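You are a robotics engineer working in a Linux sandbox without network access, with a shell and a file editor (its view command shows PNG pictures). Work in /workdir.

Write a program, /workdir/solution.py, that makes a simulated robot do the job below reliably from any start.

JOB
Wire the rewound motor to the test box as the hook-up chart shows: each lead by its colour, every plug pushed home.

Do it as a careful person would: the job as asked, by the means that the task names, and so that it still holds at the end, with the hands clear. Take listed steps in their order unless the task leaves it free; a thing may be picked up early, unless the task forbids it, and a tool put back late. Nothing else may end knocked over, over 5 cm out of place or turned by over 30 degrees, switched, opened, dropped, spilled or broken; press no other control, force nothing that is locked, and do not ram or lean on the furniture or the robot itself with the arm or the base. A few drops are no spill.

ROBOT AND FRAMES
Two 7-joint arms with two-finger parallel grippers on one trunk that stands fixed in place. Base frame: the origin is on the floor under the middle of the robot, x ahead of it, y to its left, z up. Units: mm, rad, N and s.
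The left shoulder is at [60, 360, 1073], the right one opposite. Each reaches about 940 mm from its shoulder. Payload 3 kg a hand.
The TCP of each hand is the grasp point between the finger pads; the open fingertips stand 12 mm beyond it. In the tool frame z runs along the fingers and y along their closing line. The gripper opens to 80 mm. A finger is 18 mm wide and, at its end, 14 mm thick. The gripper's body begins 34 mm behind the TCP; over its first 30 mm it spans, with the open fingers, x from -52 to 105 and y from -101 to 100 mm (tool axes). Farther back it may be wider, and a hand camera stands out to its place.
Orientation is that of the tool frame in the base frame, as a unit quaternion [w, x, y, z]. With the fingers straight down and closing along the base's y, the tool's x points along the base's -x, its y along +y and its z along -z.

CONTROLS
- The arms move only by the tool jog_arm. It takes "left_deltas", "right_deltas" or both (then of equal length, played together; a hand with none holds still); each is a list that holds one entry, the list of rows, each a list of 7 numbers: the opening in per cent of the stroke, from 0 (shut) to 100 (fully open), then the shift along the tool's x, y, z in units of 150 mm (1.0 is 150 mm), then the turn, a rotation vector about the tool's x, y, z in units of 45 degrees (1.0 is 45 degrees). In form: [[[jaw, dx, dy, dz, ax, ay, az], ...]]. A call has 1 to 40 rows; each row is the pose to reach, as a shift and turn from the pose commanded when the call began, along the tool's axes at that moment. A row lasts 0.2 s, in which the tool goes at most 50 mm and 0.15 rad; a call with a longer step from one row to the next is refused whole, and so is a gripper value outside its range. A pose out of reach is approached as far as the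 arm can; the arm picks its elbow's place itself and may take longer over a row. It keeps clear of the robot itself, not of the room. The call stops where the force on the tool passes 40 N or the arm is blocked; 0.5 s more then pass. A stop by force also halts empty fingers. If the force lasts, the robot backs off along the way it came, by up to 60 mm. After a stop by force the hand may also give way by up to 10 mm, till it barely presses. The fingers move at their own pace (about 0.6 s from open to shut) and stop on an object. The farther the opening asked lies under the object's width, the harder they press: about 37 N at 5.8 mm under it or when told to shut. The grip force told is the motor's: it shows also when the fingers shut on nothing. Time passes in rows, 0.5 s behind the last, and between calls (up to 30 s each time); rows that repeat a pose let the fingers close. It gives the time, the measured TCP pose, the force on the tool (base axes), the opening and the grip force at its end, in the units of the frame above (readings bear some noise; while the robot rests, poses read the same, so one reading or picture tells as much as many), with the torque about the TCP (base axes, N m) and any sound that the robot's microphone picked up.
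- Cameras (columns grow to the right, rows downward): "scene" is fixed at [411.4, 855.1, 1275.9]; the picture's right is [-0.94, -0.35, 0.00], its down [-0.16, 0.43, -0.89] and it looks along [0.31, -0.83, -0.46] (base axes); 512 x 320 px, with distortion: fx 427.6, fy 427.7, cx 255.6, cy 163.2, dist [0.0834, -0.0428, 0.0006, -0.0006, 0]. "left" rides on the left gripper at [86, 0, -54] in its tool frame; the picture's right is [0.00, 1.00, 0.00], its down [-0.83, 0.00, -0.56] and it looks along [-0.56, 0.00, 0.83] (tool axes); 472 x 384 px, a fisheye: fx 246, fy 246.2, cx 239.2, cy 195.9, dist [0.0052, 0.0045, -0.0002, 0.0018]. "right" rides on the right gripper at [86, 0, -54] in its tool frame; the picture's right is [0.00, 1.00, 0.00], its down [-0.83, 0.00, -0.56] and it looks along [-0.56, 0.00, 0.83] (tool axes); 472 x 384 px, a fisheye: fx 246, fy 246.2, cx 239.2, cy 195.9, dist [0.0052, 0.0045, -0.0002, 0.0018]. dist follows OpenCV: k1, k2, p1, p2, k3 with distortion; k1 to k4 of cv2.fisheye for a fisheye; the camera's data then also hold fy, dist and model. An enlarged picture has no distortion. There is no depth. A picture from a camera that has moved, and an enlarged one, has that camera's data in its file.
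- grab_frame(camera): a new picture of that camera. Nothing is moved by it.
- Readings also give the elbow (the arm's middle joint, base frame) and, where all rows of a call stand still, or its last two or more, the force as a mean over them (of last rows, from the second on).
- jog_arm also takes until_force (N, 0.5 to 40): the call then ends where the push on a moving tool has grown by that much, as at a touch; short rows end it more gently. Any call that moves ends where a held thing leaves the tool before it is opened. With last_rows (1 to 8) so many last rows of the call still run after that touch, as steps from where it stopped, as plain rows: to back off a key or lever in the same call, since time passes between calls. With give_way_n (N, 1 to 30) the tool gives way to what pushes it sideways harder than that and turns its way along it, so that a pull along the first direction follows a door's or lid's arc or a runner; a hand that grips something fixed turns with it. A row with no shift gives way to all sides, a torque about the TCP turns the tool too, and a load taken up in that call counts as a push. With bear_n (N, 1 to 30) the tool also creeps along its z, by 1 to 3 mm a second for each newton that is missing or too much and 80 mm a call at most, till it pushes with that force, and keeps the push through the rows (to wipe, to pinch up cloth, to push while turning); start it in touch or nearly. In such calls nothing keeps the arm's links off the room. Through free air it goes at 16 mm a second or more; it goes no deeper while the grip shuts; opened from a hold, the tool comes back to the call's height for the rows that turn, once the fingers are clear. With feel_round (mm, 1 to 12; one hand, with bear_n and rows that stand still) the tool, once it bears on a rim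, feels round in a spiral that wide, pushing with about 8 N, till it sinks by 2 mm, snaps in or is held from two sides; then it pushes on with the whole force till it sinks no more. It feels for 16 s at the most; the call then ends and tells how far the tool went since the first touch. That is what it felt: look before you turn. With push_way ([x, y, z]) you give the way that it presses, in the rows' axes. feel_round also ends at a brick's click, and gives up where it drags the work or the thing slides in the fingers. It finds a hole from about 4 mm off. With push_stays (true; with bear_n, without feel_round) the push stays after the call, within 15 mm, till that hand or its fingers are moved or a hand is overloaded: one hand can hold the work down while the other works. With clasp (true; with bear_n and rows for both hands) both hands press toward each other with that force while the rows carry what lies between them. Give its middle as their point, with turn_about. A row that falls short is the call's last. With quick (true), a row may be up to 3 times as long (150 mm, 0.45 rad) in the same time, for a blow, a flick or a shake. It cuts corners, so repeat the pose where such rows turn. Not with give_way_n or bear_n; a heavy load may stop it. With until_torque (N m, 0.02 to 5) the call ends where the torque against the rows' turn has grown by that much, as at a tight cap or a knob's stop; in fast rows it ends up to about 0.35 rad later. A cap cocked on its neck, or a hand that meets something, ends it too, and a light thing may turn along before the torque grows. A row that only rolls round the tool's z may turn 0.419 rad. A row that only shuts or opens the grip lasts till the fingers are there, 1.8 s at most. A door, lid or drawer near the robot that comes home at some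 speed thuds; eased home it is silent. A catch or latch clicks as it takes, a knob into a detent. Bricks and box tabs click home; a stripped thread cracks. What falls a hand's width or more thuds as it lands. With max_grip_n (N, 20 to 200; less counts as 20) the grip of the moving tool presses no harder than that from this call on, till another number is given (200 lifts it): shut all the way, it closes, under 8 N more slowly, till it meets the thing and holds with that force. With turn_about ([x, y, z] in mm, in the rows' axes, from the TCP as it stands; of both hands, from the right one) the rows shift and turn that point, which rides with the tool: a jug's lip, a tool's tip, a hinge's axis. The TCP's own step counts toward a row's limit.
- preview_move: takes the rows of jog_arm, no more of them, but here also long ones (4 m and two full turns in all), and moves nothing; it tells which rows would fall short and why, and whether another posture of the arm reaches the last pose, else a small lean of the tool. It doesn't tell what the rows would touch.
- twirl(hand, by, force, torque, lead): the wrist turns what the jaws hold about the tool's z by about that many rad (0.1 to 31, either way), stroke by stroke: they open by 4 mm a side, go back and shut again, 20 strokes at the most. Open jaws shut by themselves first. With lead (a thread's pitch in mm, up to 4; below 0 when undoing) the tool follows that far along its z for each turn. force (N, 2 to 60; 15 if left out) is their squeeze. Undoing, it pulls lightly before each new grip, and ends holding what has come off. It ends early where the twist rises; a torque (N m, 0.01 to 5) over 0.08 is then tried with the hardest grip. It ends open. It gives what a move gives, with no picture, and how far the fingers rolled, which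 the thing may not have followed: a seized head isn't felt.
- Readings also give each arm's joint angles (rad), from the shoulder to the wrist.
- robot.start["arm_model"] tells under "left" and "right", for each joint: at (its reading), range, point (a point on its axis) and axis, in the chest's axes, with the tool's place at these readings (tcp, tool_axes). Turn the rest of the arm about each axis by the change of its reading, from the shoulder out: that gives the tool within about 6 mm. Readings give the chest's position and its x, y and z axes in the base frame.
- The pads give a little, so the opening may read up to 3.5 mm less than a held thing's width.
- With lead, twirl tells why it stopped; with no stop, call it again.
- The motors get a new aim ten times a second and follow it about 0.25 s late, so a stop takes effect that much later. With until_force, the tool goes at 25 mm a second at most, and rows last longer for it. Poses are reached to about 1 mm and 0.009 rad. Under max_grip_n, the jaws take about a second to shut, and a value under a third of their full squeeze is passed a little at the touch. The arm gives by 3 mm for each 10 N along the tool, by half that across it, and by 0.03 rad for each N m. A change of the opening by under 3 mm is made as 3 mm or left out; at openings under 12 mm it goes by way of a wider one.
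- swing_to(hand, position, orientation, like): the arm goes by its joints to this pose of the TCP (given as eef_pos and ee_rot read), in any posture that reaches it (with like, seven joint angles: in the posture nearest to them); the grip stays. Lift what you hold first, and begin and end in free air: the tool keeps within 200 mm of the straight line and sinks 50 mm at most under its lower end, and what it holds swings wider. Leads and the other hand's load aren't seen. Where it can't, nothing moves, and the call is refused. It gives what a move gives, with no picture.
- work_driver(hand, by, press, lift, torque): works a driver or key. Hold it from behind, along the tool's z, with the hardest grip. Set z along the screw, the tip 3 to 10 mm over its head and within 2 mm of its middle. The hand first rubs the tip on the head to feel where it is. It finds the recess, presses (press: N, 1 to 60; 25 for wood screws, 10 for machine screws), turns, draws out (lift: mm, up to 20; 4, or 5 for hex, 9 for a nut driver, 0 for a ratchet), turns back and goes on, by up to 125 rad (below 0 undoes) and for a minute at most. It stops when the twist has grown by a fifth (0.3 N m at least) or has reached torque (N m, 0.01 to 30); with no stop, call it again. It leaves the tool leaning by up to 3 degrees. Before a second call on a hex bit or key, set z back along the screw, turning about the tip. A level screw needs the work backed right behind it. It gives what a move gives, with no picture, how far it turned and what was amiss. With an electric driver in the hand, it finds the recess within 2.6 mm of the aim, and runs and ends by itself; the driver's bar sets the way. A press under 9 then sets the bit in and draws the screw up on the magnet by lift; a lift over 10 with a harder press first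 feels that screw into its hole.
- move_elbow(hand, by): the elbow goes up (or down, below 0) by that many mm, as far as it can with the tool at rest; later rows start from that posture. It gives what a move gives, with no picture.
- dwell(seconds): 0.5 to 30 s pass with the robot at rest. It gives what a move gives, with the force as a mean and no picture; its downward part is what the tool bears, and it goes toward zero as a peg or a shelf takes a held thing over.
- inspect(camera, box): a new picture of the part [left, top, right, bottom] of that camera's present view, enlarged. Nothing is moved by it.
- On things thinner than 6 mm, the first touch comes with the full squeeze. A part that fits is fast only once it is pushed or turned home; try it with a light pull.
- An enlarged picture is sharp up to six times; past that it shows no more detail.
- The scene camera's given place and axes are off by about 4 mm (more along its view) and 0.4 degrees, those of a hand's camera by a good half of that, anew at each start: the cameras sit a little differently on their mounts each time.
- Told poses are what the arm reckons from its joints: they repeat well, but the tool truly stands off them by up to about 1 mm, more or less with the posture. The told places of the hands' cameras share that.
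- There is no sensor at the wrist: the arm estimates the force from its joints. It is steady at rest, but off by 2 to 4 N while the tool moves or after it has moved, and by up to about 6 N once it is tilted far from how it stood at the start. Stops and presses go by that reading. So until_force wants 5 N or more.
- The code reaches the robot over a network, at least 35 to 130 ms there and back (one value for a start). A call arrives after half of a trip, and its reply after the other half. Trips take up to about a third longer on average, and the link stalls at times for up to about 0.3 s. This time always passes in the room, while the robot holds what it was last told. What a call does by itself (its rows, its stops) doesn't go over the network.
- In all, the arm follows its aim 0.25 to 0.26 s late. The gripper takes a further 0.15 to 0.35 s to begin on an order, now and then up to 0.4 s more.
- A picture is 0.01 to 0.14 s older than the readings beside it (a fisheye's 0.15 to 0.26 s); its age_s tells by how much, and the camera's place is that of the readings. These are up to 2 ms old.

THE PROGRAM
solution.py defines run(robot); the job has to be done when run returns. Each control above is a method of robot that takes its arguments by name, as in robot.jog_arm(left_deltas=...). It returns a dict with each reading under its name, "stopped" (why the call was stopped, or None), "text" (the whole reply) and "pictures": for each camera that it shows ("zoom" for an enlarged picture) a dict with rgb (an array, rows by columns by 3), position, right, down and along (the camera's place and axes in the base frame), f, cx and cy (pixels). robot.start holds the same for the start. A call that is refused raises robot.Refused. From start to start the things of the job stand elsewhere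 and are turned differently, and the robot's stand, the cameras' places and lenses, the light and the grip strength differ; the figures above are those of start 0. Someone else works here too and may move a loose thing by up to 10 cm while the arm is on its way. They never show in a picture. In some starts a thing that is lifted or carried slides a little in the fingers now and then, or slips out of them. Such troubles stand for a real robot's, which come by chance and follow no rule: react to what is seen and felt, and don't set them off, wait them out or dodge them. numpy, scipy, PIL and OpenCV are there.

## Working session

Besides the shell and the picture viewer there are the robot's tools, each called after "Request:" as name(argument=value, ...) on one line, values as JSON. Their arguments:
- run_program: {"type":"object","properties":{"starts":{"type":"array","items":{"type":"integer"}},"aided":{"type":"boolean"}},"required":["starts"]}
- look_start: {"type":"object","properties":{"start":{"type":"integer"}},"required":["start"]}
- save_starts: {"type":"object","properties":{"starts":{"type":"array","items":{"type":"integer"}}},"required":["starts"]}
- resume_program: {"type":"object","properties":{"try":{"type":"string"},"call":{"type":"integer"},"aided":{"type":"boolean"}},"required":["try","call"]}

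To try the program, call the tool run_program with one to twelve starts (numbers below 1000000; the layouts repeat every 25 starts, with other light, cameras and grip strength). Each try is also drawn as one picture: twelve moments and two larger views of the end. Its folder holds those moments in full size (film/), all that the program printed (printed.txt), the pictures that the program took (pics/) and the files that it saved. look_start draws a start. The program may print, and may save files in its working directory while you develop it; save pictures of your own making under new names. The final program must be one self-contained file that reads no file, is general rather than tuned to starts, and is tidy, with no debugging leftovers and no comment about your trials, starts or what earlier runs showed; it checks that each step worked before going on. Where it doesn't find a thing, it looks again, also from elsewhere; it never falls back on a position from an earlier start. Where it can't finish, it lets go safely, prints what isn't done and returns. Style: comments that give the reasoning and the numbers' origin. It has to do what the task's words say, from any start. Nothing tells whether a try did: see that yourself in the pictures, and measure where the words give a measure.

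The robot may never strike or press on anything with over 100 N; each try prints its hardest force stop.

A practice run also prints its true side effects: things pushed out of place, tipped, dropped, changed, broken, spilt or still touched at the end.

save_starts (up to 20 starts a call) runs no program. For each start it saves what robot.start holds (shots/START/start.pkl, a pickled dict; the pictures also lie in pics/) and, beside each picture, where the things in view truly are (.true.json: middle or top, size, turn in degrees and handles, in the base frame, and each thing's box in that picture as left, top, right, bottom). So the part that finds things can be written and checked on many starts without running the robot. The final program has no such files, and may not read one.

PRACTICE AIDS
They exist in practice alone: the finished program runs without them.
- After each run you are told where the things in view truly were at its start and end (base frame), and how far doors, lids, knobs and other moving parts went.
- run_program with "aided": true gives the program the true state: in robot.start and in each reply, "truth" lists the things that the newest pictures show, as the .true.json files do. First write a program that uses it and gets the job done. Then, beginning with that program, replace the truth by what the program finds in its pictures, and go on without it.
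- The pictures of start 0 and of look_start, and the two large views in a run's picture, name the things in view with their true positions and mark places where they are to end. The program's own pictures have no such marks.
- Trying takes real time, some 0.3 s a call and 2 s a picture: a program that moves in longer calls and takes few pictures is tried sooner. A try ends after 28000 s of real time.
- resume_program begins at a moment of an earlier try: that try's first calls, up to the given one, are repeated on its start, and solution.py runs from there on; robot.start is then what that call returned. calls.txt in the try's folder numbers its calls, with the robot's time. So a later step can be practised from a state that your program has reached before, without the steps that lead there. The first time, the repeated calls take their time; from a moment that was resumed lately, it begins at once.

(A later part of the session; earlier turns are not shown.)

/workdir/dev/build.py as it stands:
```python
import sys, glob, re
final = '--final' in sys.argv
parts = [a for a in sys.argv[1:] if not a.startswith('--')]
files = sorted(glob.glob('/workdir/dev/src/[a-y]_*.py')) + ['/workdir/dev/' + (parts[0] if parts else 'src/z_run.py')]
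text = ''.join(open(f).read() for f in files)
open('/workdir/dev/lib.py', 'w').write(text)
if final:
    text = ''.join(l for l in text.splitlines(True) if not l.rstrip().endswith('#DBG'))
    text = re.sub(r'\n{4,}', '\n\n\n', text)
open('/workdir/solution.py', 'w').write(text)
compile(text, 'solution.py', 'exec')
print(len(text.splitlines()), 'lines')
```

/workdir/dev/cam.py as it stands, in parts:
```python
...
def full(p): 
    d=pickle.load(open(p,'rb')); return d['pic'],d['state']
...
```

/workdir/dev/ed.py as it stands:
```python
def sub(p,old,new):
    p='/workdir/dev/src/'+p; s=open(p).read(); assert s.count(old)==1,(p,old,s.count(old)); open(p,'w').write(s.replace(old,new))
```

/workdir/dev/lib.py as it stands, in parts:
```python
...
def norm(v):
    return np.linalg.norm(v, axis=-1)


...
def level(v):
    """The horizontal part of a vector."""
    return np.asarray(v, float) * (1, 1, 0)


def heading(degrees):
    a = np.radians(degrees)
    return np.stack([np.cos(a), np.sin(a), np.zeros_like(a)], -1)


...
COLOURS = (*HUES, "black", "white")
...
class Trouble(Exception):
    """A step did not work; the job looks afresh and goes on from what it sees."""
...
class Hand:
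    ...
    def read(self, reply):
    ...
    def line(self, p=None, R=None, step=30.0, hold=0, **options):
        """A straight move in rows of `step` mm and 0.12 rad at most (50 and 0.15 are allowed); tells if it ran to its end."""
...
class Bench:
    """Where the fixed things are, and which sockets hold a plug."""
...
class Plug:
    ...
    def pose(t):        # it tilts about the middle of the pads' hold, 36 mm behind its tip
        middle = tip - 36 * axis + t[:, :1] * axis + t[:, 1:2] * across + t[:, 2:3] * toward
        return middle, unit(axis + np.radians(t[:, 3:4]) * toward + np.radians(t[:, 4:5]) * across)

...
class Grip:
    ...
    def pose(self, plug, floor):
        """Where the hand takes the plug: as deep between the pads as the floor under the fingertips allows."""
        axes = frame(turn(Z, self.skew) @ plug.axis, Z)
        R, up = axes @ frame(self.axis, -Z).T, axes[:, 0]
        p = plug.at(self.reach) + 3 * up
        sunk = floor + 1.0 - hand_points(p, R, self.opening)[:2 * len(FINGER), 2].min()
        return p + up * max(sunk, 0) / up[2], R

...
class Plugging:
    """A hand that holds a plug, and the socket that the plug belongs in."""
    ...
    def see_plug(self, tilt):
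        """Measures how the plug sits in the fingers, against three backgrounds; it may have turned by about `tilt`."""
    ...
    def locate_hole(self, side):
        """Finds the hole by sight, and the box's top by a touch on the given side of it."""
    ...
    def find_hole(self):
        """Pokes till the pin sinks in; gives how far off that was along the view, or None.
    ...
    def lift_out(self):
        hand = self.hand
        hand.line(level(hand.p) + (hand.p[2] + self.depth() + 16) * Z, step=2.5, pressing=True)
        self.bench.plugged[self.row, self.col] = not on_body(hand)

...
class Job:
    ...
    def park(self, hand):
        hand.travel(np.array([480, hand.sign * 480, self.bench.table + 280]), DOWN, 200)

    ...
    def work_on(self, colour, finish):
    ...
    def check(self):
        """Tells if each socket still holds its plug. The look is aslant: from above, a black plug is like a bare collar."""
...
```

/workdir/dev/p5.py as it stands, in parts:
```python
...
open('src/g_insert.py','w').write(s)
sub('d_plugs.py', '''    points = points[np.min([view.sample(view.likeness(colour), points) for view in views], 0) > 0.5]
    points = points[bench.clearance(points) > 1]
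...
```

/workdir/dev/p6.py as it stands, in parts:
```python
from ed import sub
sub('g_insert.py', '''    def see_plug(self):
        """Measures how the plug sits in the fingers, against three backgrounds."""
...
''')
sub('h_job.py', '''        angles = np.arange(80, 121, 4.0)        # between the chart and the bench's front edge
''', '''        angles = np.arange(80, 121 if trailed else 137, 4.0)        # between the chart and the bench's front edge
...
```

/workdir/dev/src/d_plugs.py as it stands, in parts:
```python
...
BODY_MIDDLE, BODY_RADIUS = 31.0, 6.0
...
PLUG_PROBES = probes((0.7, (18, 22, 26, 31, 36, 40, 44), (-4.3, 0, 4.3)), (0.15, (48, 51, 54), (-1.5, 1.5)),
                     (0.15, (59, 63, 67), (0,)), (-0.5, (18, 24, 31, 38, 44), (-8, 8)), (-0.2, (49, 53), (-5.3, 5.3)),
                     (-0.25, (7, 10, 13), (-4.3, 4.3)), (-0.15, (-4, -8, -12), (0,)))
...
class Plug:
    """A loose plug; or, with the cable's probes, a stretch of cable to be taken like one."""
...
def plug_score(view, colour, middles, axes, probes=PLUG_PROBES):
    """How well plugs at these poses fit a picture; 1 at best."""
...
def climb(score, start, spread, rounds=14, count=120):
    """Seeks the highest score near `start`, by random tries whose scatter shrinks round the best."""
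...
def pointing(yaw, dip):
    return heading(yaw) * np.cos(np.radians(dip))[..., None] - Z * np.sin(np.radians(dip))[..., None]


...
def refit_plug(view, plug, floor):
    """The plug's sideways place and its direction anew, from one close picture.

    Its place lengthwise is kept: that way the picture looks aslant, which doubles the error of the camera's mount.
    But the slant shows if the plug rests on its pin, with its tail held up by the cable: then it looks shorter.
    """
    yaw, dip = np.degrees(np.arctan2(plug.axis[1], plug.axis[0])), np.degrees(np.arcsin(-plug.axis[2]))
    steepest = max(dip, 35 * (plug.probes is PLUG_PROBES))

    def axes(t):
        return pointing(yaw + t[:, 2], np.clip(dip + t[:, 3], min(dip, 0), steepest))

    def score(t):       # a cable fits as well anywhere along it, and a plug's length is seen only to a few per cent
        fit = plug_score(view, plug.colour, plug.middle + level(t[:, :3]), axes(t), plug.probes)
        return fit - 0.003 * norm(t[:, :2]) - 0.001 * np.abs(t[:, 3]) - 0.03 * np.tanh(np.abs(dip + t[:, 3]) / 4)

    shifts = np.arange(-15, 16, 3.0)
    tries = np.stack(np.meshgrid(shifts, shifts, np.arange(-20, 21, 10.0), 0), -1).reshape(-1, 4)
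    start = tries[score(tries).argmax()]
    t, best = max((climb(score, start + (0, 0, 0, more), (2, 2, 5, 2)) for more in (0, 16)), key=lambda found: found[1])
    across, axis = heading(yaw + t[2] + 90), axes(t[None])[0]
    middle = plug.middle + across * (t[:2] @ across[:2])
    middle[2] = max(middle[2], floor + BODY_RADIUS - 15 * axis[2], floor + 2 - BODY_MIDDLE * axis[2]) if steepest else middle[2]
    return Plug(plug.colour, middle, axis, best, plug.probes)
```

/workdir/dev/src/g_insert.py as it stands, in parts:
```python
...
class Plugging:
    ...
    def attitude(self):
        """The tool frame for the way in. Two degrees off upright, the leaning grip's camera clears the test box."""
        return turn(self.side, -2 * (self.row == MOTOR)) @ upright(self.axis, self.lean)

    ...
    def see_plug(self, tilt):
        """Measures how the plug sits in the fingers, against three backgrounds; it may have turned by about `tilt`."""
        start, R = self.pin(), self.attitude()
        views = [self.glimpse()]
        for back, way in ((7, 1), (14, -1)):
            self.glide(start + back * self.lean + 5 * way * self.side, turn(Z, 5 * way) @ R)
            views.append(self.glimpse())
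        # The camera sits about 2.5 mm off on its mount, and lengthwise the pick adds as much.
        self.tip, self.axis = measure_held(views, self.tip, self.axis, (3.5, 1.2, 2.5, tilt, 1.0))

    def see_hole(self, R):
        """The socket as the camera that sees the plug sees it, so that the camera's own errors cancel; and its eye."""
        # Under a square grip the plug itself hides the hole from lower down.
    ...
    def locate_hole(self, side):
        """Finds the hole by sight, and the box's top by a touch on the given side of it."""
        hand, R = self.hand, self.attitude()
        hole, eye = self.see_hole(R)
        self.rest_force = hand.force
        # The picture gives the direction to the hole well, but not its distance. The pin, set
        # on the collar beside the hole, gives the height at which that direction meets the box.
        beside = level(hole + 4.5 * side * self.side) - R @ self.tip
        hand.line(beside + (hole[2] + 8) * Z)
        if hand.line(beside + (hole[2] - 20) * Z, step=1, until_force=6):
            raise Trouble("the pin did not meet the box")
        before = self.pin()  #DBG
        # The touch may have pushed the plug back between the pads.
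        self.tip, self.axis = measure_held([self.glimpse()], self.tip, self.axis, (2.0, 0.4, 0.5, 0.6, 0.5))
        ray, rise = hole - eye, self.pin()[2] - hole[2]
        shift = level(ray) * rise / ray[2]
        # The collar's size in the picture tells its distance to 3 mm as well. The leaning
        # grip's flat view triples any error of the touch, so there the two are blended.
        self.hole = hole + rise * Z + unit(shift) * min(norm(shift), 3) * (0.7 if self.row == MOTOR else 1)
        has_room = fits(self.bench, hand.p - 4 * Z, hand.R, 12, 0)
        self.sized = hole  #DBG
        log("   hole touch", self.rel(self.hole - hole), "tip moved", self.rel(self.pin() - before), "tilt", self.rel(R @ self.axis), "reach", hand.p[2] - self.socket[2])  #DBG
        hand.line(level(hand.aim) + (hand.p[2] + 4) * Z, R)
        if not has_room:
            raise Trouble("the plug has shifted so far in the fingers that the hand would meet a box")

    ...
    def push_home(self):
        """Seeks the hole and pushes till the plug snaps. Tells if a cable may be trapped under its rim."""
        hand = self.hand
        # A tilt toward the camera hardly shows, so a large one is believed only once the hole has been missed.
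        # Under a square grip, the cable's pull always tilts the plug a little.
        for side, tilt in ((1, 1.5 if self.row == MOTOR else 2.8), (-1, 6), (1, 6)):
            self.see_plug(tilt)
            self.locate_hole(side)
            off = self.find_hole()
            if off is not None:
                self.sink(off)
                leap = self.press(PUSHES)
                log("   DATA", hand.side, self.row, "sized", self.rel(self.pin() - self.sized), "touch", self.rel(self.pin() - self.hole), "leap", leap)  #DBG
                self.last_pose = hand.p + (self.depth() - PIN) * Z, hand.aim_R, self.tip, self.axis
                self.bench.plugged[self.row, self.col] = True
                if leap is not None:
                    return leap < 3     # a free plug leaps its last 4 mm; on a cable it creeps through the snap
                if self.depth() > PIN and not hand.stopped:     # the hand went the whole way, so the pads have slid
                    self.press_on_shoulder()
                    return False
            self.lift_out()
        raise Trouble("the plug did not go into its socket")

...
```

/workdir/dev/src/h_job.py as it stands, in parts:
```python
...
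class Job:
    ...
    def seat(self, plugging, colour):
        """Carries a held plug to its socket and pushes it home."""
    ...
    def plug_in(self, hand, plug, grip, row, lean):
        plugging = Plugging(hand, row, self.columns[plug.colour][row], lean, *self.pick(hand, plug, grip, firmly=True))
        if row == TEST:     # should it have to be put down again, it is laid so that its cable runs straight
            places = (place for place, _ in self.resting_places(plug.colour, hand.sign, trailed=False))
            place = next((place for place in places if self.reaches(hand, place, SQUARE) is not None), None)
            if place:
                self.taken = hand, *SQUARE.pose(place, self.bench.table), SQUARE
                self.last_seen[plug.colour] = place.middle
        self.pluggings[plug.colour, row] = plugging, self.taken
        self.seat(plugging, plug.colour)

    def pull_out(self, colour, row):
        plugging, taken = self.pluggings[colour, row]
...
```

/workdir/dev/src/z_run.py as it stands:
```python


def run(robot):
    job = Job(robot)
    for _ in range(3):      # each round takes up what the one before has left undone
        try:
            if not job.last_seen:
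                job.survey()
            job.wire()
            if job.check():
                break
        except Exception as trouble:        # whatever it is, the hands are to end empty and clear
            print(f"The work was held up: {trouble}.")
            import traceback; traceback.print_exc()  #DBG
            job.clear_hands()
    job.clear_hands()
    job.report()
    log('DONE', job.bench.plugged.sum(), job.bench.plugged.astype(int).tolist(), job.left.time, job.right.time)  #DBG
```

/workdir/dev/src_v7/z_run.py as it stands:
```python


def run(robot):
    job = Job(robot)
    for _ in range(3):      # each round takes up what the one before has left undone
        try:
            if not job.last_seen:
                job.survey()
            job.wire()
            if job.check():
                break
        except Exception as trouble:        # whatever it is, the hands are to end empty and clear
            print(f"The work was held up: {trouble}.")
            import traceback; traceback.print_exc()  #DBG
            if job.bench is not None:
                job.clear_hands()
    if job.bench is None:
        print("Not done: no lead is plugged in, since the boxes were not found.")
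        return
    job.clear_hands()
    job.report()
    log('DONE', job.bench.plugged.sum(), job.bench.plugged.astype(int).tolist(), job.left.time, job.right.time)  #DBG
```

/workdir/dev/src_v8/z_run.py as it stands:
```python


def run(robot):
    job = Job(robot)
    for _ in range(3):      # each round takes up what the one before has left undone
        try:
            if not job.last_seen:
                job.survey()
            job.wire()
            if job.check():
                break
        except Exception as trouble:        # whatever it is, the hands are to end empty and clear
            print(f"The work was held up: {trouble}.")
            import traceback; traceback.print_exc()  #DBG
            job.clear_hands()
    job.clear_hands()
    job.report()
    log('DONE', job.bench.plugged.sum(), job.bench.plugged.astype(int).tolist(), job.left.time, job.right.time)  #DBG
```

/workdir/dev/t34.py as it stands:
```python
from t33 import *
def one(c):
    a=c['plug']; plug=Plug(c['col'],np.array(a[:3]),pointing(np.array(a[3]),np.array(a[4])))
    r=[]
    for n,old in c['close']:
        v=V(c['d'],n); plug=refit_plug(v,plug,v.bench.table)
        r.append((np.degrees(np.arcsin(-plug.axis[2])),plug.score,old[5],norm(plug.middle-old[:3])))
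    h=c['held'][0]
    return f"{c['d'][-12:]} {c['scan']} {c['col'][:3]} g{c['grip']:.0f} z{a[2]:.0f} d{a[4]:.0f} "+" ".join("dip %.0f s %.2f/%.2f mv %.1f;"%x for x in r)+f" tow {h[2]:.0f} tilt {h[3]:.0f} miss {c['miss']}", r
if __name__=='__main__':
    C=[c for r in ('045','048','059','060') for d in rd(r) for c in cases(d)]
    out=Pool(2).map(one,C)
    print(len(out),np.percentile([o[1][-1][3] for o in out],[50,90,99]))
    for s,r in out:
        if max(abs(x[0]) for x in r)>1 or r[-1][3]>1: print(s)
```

```bash
cd /workdir/dev && python3 - <<'E'
from ed import sub
d='d_plugs.py'
s=open('src/'+d).read()
i=s.index("    steepest = max(dip")
s=s[:i]+'''
    def score(t, slope):
        axes = pointing(yaw + t[:, 2], np.full(len(t), slope))
        # A cable fits as well anywhere along it. A slope under 12 degrees may be the camera's error, and does no harm.
        doubt = 0.003 * norm(level(t)) + 0.04 * (slope != dip) + 0.002 * abs(slope - dip)
        return plug_score(view, plug.colour, plug.middle + level(t), axes, plug.probes) - doubt

    tries = np.stack(np.meshgrid(np.arange(-15, 16, 3.0), np.arange(-15, 16, 3.0), np.arange(-20, 21, 10.0)), -1).reshape(-1, 3)
    start = tries[score(tries, dip).argmax()]
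    slopes = (dip, 15.0, 20.0, 25.0, 30.0) if plug.probes is PLUG_PROBES else (dip,)
    t, best, slope = max(((*climb(lambda t: score(t, s), start, (2, 2, 5)), s) for s in slopes), key=lambda fit: fit[1])
    across, axis = heading(yaw + t[2] + 90), pointing(yaw + t[2], slope)
    lift = max(floor + 2 - BODY_MIDDLE * axis[2] - plug.middle[2], 0) * (slope != dip)
    return Plug(plug.colour, plug.middle + across * (level(t) @ across) + lift * Z, axis, best, plug.probes)
'''
open('src/'+d,'w').write(s)
g='g_insert.py'
sub(g, '''(3.5, 1.2, 2.5, tilt, 1.0))
''', '''(3.5, 1.2, 2.5, tilt, 1.0))
        if self.attitude()[2, 2] > 0.12:        # with the fingers pointing up by 7 degrees, the wrist nears the table
            raise Trouble("the plug sits too far aslant in the fingers")
''')
sub(g, '''        hand.line(beside + (hole[2] + 8) * Z)
        if hand.line(beside + (hole[2] - 20) * Z, step=1, until_force=6):
            raise Trouble("the pin did not meet the box")
''', '''        if not hand.line(beside + (hole[2] + 8) * Z, step=6):
            raise Trouble("the hand met something over the socket")
        if hand.line(beside + (hole[2] - 20) * Z, step=1, until_force=6):
            raise Trouble("the pin did not meet the box")
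''')
sub(g, "else 2.8), (-1, 6), (1, 6)):", "else 2.8), (-1, 6)):")
sub(g, "# Under a square grip, the cable's pull always tilts the plug a little.", "# The second plug's tail is often held up a little by its arching cable.")
sub('h_job.py', '''        self.seat(plugging, plug.colour)

    def pull_out''', '''        self.misses.append((plug.middle, hand.R))       # it stands if the plug does not go in
        self.seat(plugging, plug.colour)
        self.misses.pop()

    def pull_out''')
E
python3 build.py; python3 t34.py; grep -n "inspect\|grab" ../runs/060_start154/calls.txt | sed -n '96p' 
```

```text
1775 lines
137 [0.04 0.07 0.31]
048_start154 157 whi g-90 z724 d-0 dip -0 s 0.82/0.82 mv 0.0; dip 20 s 0.69/0.57 mv 6.6; dip 20 s 0.74/0.64 mv 7.8; tow 4 tilt 0 miss 0
059_start154 31 whi g-90 z734 d0 dip -0 s 0.88/0.88 mv 0.0; dip 15 s 0.84/0.82 mv 0.0; tow -2 tilt -12 miss 0
060_start154 31 whi g-90 z737 d0 dip 20 s 0.84/0.81 mv 0.1; dip 20 s 0.89/0.77 mv 0.1; tow 6 tilt -1 miss 36
060_start154 50 whi g-90 z737 d0 dip 20 s 0.86/0.82 mv 0.1; dip 20 s 0.89/0.71 mv 0.3; tow 2 tilt 3 miss 12
060_start154 66 whi g-90 z738 d0 dip 20 s 0.83/0.81 mv 0.1; dip 20 s 0.87/0.73 mv 0.2; tow -0 tilt 0 miss 36
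060_start154 85 whi g-90 z738 d0 dip 20 s 0.81/0.78 mv 0.0; dip 20 s 0.88/0.72 mv 0.3; tow 1 tilt 3 miss 12
060_start154 102 whi g-90 z736 d0 dip 20 s 0.87/0.86 mv 0.1; dip 20 s 0.85/0.76 mv 0.2; tow 1 tilt 3 miss 36
060_start154 121 whi g-90 z736 d0 dip 20 s 0.83/0.82 mv 0.1; dip 20 s 0.88/0.79 mv 0.1; tow 1 tilt 3 miss 24
501:501 920.0 s inspect
```

```bash
cd /workdir/dev && cat > e21.py <<'E'


def run(robot):
    job = Job(robot)
    hand = job.right
    b = job.bench = job.left.bench = hand.bench = Bench(np.array([694.14, -3.05, 758.2]), 0.038)
    b.plugged[:] = [[0,0,1,1,0,0],[0,1,1,1,1,0]]
    b.chart[b.map[..., 0] > 900] = 0
    b.chart[np.abs(b.map[..., 1]) > 200] = 999
    job.columns = dict(red=(0,1), blue=(1,5), yellow=(2,3), black=(3,2), green=(4,0), white=(5,4))
    class P: home = True
    for c in COLOURS:
        for row in (0, 1): job.pluggings[c, row] = P, None
    job.last_seen["white"] = np.array([690., -220, 724])
    job.check()
    job.work_on("white", True)
    job.park(job.right)
    job.check()
E
python3 build.py e21.py
```

```text
1775 lines
```

Request:
resume_program(try="060_start154", call=500)

```text
start 154: the program ran to its end; ended at 1027 s after 62 calls; force stops 0; side effects: none; picture: runs/061_start154/film.png
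truly, at the start (base frame, mm): red test lead middle [677.0, 349.0, 724.0]; red plug middle [608.0, 272.0, 726.0], turned 154.0 degrees; red plug middle [646.0, 247.0, 726.0], turned 147.0 degrees; blue test lead middle [595.0, -289.0, 722.0]; blue plug middle [611.0, -185.0, 726.0], turned -21.0 degrees; blue plug middle [652.0, -201.0, 726.0], turned 103.0 degrees; yellow test lead middle [703.0, 346.0, 724.0]; yellow plug middle [719.0, 244.0, 726.0], turned 17.0 degrees; yellow plug middle [759.0, 255.0, 726.0], turned 23.0 degrees; black test lead middle [740.0, -337.0, 723.0]; black plug middle [703.0, -238.0, 726.0], turned 179.0 degrees; black plug middle [746.0, -232.0, 726.0], turned 17.0 degrees; green test lead middle [822.0, 326.0, 722.0]; green plug middle [812.0, 221.0, 726.0], turned 12.0 degrees; green plug middle [855.0, 226.0, 726.0], turned -180.0 degrees; white test lead middle [812.0, -381.0, 723.0]
truly, at the end (base frame, mm): red test lead middle [855.0, 103.0, 755.0]; red plug middle [772.0, 215.0, 726.0], turned 40.0 degrees; red plug middle [812.0, 60.0, 772.0], turned 167.0 degrees; blue test lead middle [595.0, -289.0, 722.0]; blue plug middle [611.0, -185.0, 726.0], turned -21.0 degrees; blue plug middle [652.0, -201.0, 726.0], turned 103.0 degrees; yellow test lead middle [764.0, 34.0, 793.0]; yellow plug middle [812.0, -20.0, 772.0], turned 171.0 degrees; yellow plug middle [697.0, 20.0, 772.0], turned -135.0 degrees; black test lead middle [778.0, -26.0, 853.0]; black plug middle [812.0, 20.0, 772.0], turned 16.0 degrees; black plug middle [697.0, -20.0, 772.0], turned -174.0 degrees; green test lead middle [822.0, 326.0, 722.0]; green plug middle [812.0, 221.0, 726.0], turned 13.0 degrees; green plug middle [855.0, 226.0, 726.0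], turned -180.0 degrees; white test lead middle [745.0, -63.0, 795.0]
   picture 1 right t 923.8
   picture 2 right t 925.4
check [ 1.    1.   -0.08  0.13  1.    1.    1.   -0.36 -0.06 -0.47 -0.12  1.  ] [ 1.    1.   -0.25  0.14  1.    1.    0.93 -0.46 -0.   -0.43  0.07  0.9 ] [0, 0]
===== white 0 True
   picture 3 right t 929.8
   picture 4 right t 931.4
search white [ 690. -220.  724.] [<white [ 695.8 -214.6  733.1] yaw -170 dip 0 s 0.91>]
   pick right <white [ 695.8 -214.6  733.1] yaw -170 dip 0 s 0.91> <grip -90 skew 0 open 26>
   picture 5 right t 942.0
   close <white [ 695.1 -210.7  733.1] yaw -169 dip 0 s 0.91>
   picture 6 right t 944.5
   close <white [ 695.  -210.6  733.1] yaw -169 dip 0 s 0.79>
   gripped 11.3 z -2.08 [ 0.21  0.86  0.02  1.71 -0.03  0.58 -3.08]
   prior [-38.01  -0.     1.01] [-1.  0.  0.]
   picture 7 right t 962.3
   picture 8 right t 963.9
   picture 9 right t 965.7
   held [-0.54  2.63 -1.83 -7.9  -0.42 -0.  ] q 1.81 tip [-37.11  -2.35   7.76]
   picture 10 right t 968.6
   socket [ 2.65 -5.57  4.18] clear 0.73
   stopped right [ 688.7 -104.9  797.8] stopped in row 15 (right hand): the force on the tool changed by as much as was asked; the commanded pose now lies on the row's line, as far along as the tool got [0.7 4.  3.8]
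   picture 11 right t 973.5
   held [-1.25 -0.03  1.08  0.72  0.31  0.  ] q 3.26 tip [-36.09  -2.41   6.06]
   hole touch [-0.33 -0.06 -1.15] tip moved [ 1.54 -0.06  1.25] tilt [ 0.01 -0.   -1.  ] reach 39.6
   poke 0.0 0 [ 0.2   0.27 -4.39] [-0.9  2.3  5. ]
   steepen 0
   press 14 0 [-0.    0.16 -9.88] [ 0.9  2.5 10.5] 11.1
   press 18 0 [ -0.01   0.12 -10.97] [ 1.5  2.9 16.5] 11.1
   press 20 1 [  0.28  -0.03 -11.86] [ 0.4  3.7 19.1] 11.1
    heard: snap
   press 22 2 [ -0.21   0.12 -15.37] [-0.8  3.7 14.1] 11.1
   press 24 3 [ -1.12  -0.18 -16.35] [-2.8  3.7 24.3] 11.1
   press 26 4 [ -1.33  -0.08 -16.64] [-2.   4.4 26.3] 11.1
   DATA right 0 sized [ -1.66  -0.14 -17.79] touch [ -1.33  -0.08 -16.64] leap 4.4
   picture 12 right t 1025.2
   picture 13 right t 1026.6
check [ 1.    1.   -0.08  0.1   1.    0.07  1.   -0.33 -0.04 -0.51 -0.15  1.  ] [ 1.    1.   -0.22  0.15  1.    0.06  0.91 -0.45 -0.04 -0.46  0.05  0.91] [0, 0]
```

```bash
cd /workdir/dev && python3 - <<'E'
s=open('e21.py').read()
s=s.replace("    job.check()\n    job.work_on", '''    real, done = Plugging.push_home, []
    def fake(self):
        if len(done) >= 4: return real(self)
        done.append(1)
        self.see_plug(2.8); self.locate_hole(1); self.find_hole(); self.lift_out()
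        job.misses.clear()
        raise Trouble("FAKE")
    Plugging.push_home = fake
    job.work_on''')
open('e22.py','w').write(s)
E
python3 build.py e22.py
cat > lg3.sh <<'E'
sed 's/(right hand): the force on the tool//; s/(left hand): the force on the tool//; s/the commanded pose.*got//; s/(the readings.*one//; s/  */ /g' $(ls -d /workdir/runs/$1*/ | head -1)printed.txt | awk '/picture/{n=$2;next} /miss/{m++;next} /socket \[/{s=s" "$NF;next} /prior|press|changed by|steepen|trailed|rest <|search|=====|gripped/{next} {if(m)printf "(%d misses) ",m; if(s!="")printf "(clear%s) ",s; m=0;s=""; print n":"$0}' | sed 's/tip moved.*reach/reach/; s/ dip -\?0 / /' | cut -c1-130 | grep -v "held \[ \?-\?[01]\.[0-9]* -\?0\.[0-9]* -\?[01]\.[0-9]* -\?0\."
E
chmod +x lg3.sh
```

```text
1782 lines
```

Request:
resume_program(try="060_start154", call=500)

```text
start 154: the program ran to its end; ended at 1403 s after 276 calls; force stops 0; side effects: none; picture: runs/062_start154/film.png
truly, at the start (base frame, mm): red test lead middle [677.0, 349.0, 724.0]; red plug middle [608.0, 272.0, 726.0], turned 154.0 degrees; red plug middle [646.0, 247.0, 726.0], turned 147.0 degrees; blue test lead middle [595.0, -289.0, 722.0]; blue plug middle [611.0, -185.0, 726.0], turned -21.0 degrees; blue plug middle [652.0, -201.0, 726.0], turned 103.0 degrees; yellow test lead middle [703.0, 346.0, 724.0]; yellow plug middle [719.0, 244.0, 726.0], turned 17.0 degrees; yellow plug middle [759.0, 255.0, 726.0], turned 23.0 degrees; black test lead middle [740.0, -337.0, 723.0]; black plug middle [703.0, -238.0, 726.0], turned 179.0 degrees; black plug middle [746.0, -232.0, 726.0], turned 17.0 degrees; green test lead middle [822.0, 326.0, 722.0]; green plug middle [812.0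, 221.0, 726.0], turned 12.0 degrees; green plug middle [855.0, 226.0, 726.0], turned -180.0 degrees; white test lead middle [812.0, -381.0, 723.0]
truly, at the end (base frame, mm): red test lead middle [855.0, 103.0, 755.0]; red plug middle [772.0, 215.0, 726.0], turned 40.0 degrees; red plug middle [812.0, 60.0, 772.0], turned 167.0 degrees; blue test lead middle [595.0, -289.0, 722.0]; blue plug middle [611.0, -185.0, 726.0], turned -21.0 degrees; blue plug middle [652.0, -201.0, 726.0], turned 103.0 degrees; yellow test lead middle [764.0, 34.0, 793.0]; yellow plug middle [812.0, -20.0, 772.0], turned 171.0 degrees; yellow plug middle [697.0, 20.0, 772.0], turned -135.0 degrees; black test lead middle [777.0, -23.0, 854.0]; black plug middle [812.0, 20.0, 772.0], turned 16.0 degrees; black plug middle [697.0, -20.0, 772.0], turned -174.0 degrees; green test lead middle [822.0, 326.0, 722.0]; green plug middle [812.0, 221.0, 726.0], turned 13.0 degrees; green plug middle [855.0, 226.0, 726.0], turned -180.0 degrees; white test lead middle [741.0, -59.0, 814.0]

   socket [ 2.81 -5.26  3.7 ] clear 0.75
   stopped right [ 686.2 -104.8  797.6] stopped in row 15 (right hand): the force on the tool changed by as much as was asked; the commanded pose now lies on the row's line, as far along as the tool got [2.1 3.9 5.3]
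   picture 36 right t 1261.5
   held [-0.28 -0.17  0.13 -0.01 -0.13  0.  ] q 3.58 tip [-38.08  -2.06   6.84]
   hole touch [-0.95 -0.16 -2.72] tip moved [0.11 0.26 0.28] tilt [-0.  0. -1.] reach 39.4
   poke 0.0 0 [-0.13  0.65 -4.29] [-0.4  0.3  4.4]
With the white lead, FAKE; looking again.
===== white 0 True
   picture 37 right t 1304.1
   picture 38 right t 1305.7
search white [ 721.51 -242.73  724.2 ] [<white [ 724.1 -237.4  724.2] yaw -161 dip -0 s 0.94>]
   pick right <white [ 724.1 -237.4  724.2] yaw -161 dip -0 s 0.94> <grip -90 skew 0 open 26>
   picture 39 right t 1317.1
   close <white [ 722.  -231.7  724.2] yaw -160 dip -0 s 0.93>
   picture 40 right t 1319.6
   close <white [ 722.6 -233.4  724.2] yaw -160 dip -0 s 0.86>
   gripped 11.1 z -0.1 [ 0.12  0.92  0.08  1.59 -0.11  0.64 -3.24]
   prior [-37.6   -0.     7.47] [-1.  0.  0.]
   picture 41 right t 1337.8
   picture 42 right t 1339.4
   picture 43 right t 1341.2
   held [ 5.22  2.32  2.24  1.22 -0.39  0.  ] q 2.69 tip [-42.82  -2.06   4.47]
   picture 44 right t 1344.1
   socket [ 3.01 -5.38  3.49] clear 0.74
   stopped right [ 685.4 -104.5  797. ] stopped in row 19 (right hand): the force on the tool changed by as much as was asked; the commanded pose now lies on the row's line, as far along as the tool got [1.4 4.1 6.3]
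   picture 45 right t 1349.9
   held [-0.4   0.24 -0.01  0.02  0.09  0.  ] q 3.37 tip [-42.42  -2.35   4.46]
   hole touch [-2.81 -0.43 -7.  ] tip moved [ 0.02 -0.29  0.4 ] tilt [ 0. -0. -1.] reach 38.8
   poke 0.0 0 [ 0.01  0.22 -4.2 ] [ 1.2 -0.1  6.3]
   steepen 0
   press 14 0 [-0.51  0.38 -7.48] [ 1.4  1.  15.2] 10.9
   press 18 0 [-0.75  0.38 -7.45] [ 3.3  1.7 20.1] 10.9
   press 20 1 [-1.45  0.31 -9.14] [-1.5  0.6 13.8] 10.9
   press 22 2 [ -2.48   0.25 -12.01] [-3.7 -0.4 16.3] 10.9
    heard: snap
   press 24 3 [ -3.2    0.25 -16.69] [-6.5 -1.8 13.1] 10.9
   press 26 4 [ -4.07   0.21 -18.84] [-6.3 -1.1 24.9] 10.9
   DATA right 0 sized [ -6.88  -0.22 -25.84] touch [ -4.07   0.21 -18.84] leap 7.55
   picture 46 right t 1401.8
   picture 47 right t 1403.2
check [ 1.    1.   -0.1   0.09  1.    0.13  1.   -0.34 -0.05 -0.3   0.05  1.  ] [ 1.    1.   -0.22  0.13  0.98  0.15  0.92 -0.41 -0.04 -0.46 -0.03  0.93] [0, 0]
```

```bash
cd /workdir/dev && ./lg3.sh 062
```

```text
2: pick right <white [ 696. -214.5 732.8] yaw -171 s 0.91> <grip -90 skew 0 open 26>
3: close <white [ 695.1 -210. 732.8] yaw -169 s 0.88>
4: close <white [ 695.2 -210.4 732.8] yaw -170 s 0.80>
7: held [-2.32 2.64 2.05 3.49 -0.43 -0. ] q 1.63 tip [-36.69 -2.36 -2.2 ]
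9: hole touch [-1. -0.17 -2.4 ] reach 37.0
(12 misses) 9:With the white lead, FAKE; looking again.
11: pick right <white [ 725.1 -230.6 734.2] yaw -173 s 0.92> <grip -90 skew 0 open 26>
12: close <white [ 724.5 -226.1 734.2] yaw -172 s 0.88>
13: close <white [ 724.6 -226.6 734.2] yaw -172 dip 15 s 0.77>
16: held [-3.84 2.4 -0.24 0.64 0.09 -0. ] q 2.3 tip [-34.46 -2.45 1.43]
18: hole touch [0.74 0.11 1.91] reach 39.8
18: poke 0.0 0 [-0.7 0.2 -4.19] [-1.3 -0.6 2.3]
18:With the white lead, FAKE; looking again.
20: pick right <white [ 725.3 -239.1 724.2] yaw -154 s 0.94> <grip -90 skew 0 open 26>
21: close <white [ 723.3 -235.3 724.2] yaw -153 s 0.93>
22: close <white [ 723.2 -235.2 724.2] yaw -153 s 0.88>
25: held [ 4.34 2.44 2.81 0.65 -0.6 -0. ] q 2.89 tip [-42.51 -2.04 4.17]
27: hole touch [-2.46 -0.4 -6.23] reach 39.3
27: poke 0.0 0 [ 0.97 0.1 -3.94] [-1.2 0.5 2.4]
27:With the white lead, FAKE; looking again.
29: pick right <white [ 723.4 -237.3 733.3] yaw -163 s 0.94> <grip -90 skew 0 open 26>
30: close <white [ 722. -233.1 733.3] yaw -162 s 0.89>
31: close <white [ 722. -233. 733.3] yaw -162 s 0.83>
34: held [-0.72 2.25 -3.25 -3.45 0.04 0. ] q 2.39 tip [-38.35 -2.32 6.97]
36: hole touch [-0.95 -0.16 -2.72] reach 39.4
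36: poke 0.0 0 [-0.13 0.65 -4.29] [-0.4 0.3 4.4]
36:With the white lead, FAKE; looking again.
38: pick right <white [ 724.1 -237.4 724.2] yaw -161 s 0.94> <grip -90 skew 0 open 26>
39: close <white [ 722. -231.7 724.2] yaw -160 s 0.93>
40: close <white [ 722.6 -233.4 724.2] yaw -160 s 0.86>
43: held [ 5.22 2.32 2.24 1.22 -0.39 0. ] q 2.69 tip [-42.82 -2.06 4.47]
45: hole touch [-2.81 -0.43 -7. ] reach 38.8
45: poke 0.0 0 [ 0.01 0.22 -4.2 ] [ 1.2 -0.1 6.3]
45: heard: snap
45: DATA right 0 sized [ -6.88 -0.22 -25.84] touch [ -4.07 0.21 -18.84] leap 7.55
47:check [ 1. 1. -0.1 0.09 1. 0.13 1. -0.34 -0.05 -0.3 0.05 1. ] [ 1. 1. -0.22 0.13 0.98 0.15 0.92 -0.41 -0.04 -0.46 -0.03 0.93] [
```

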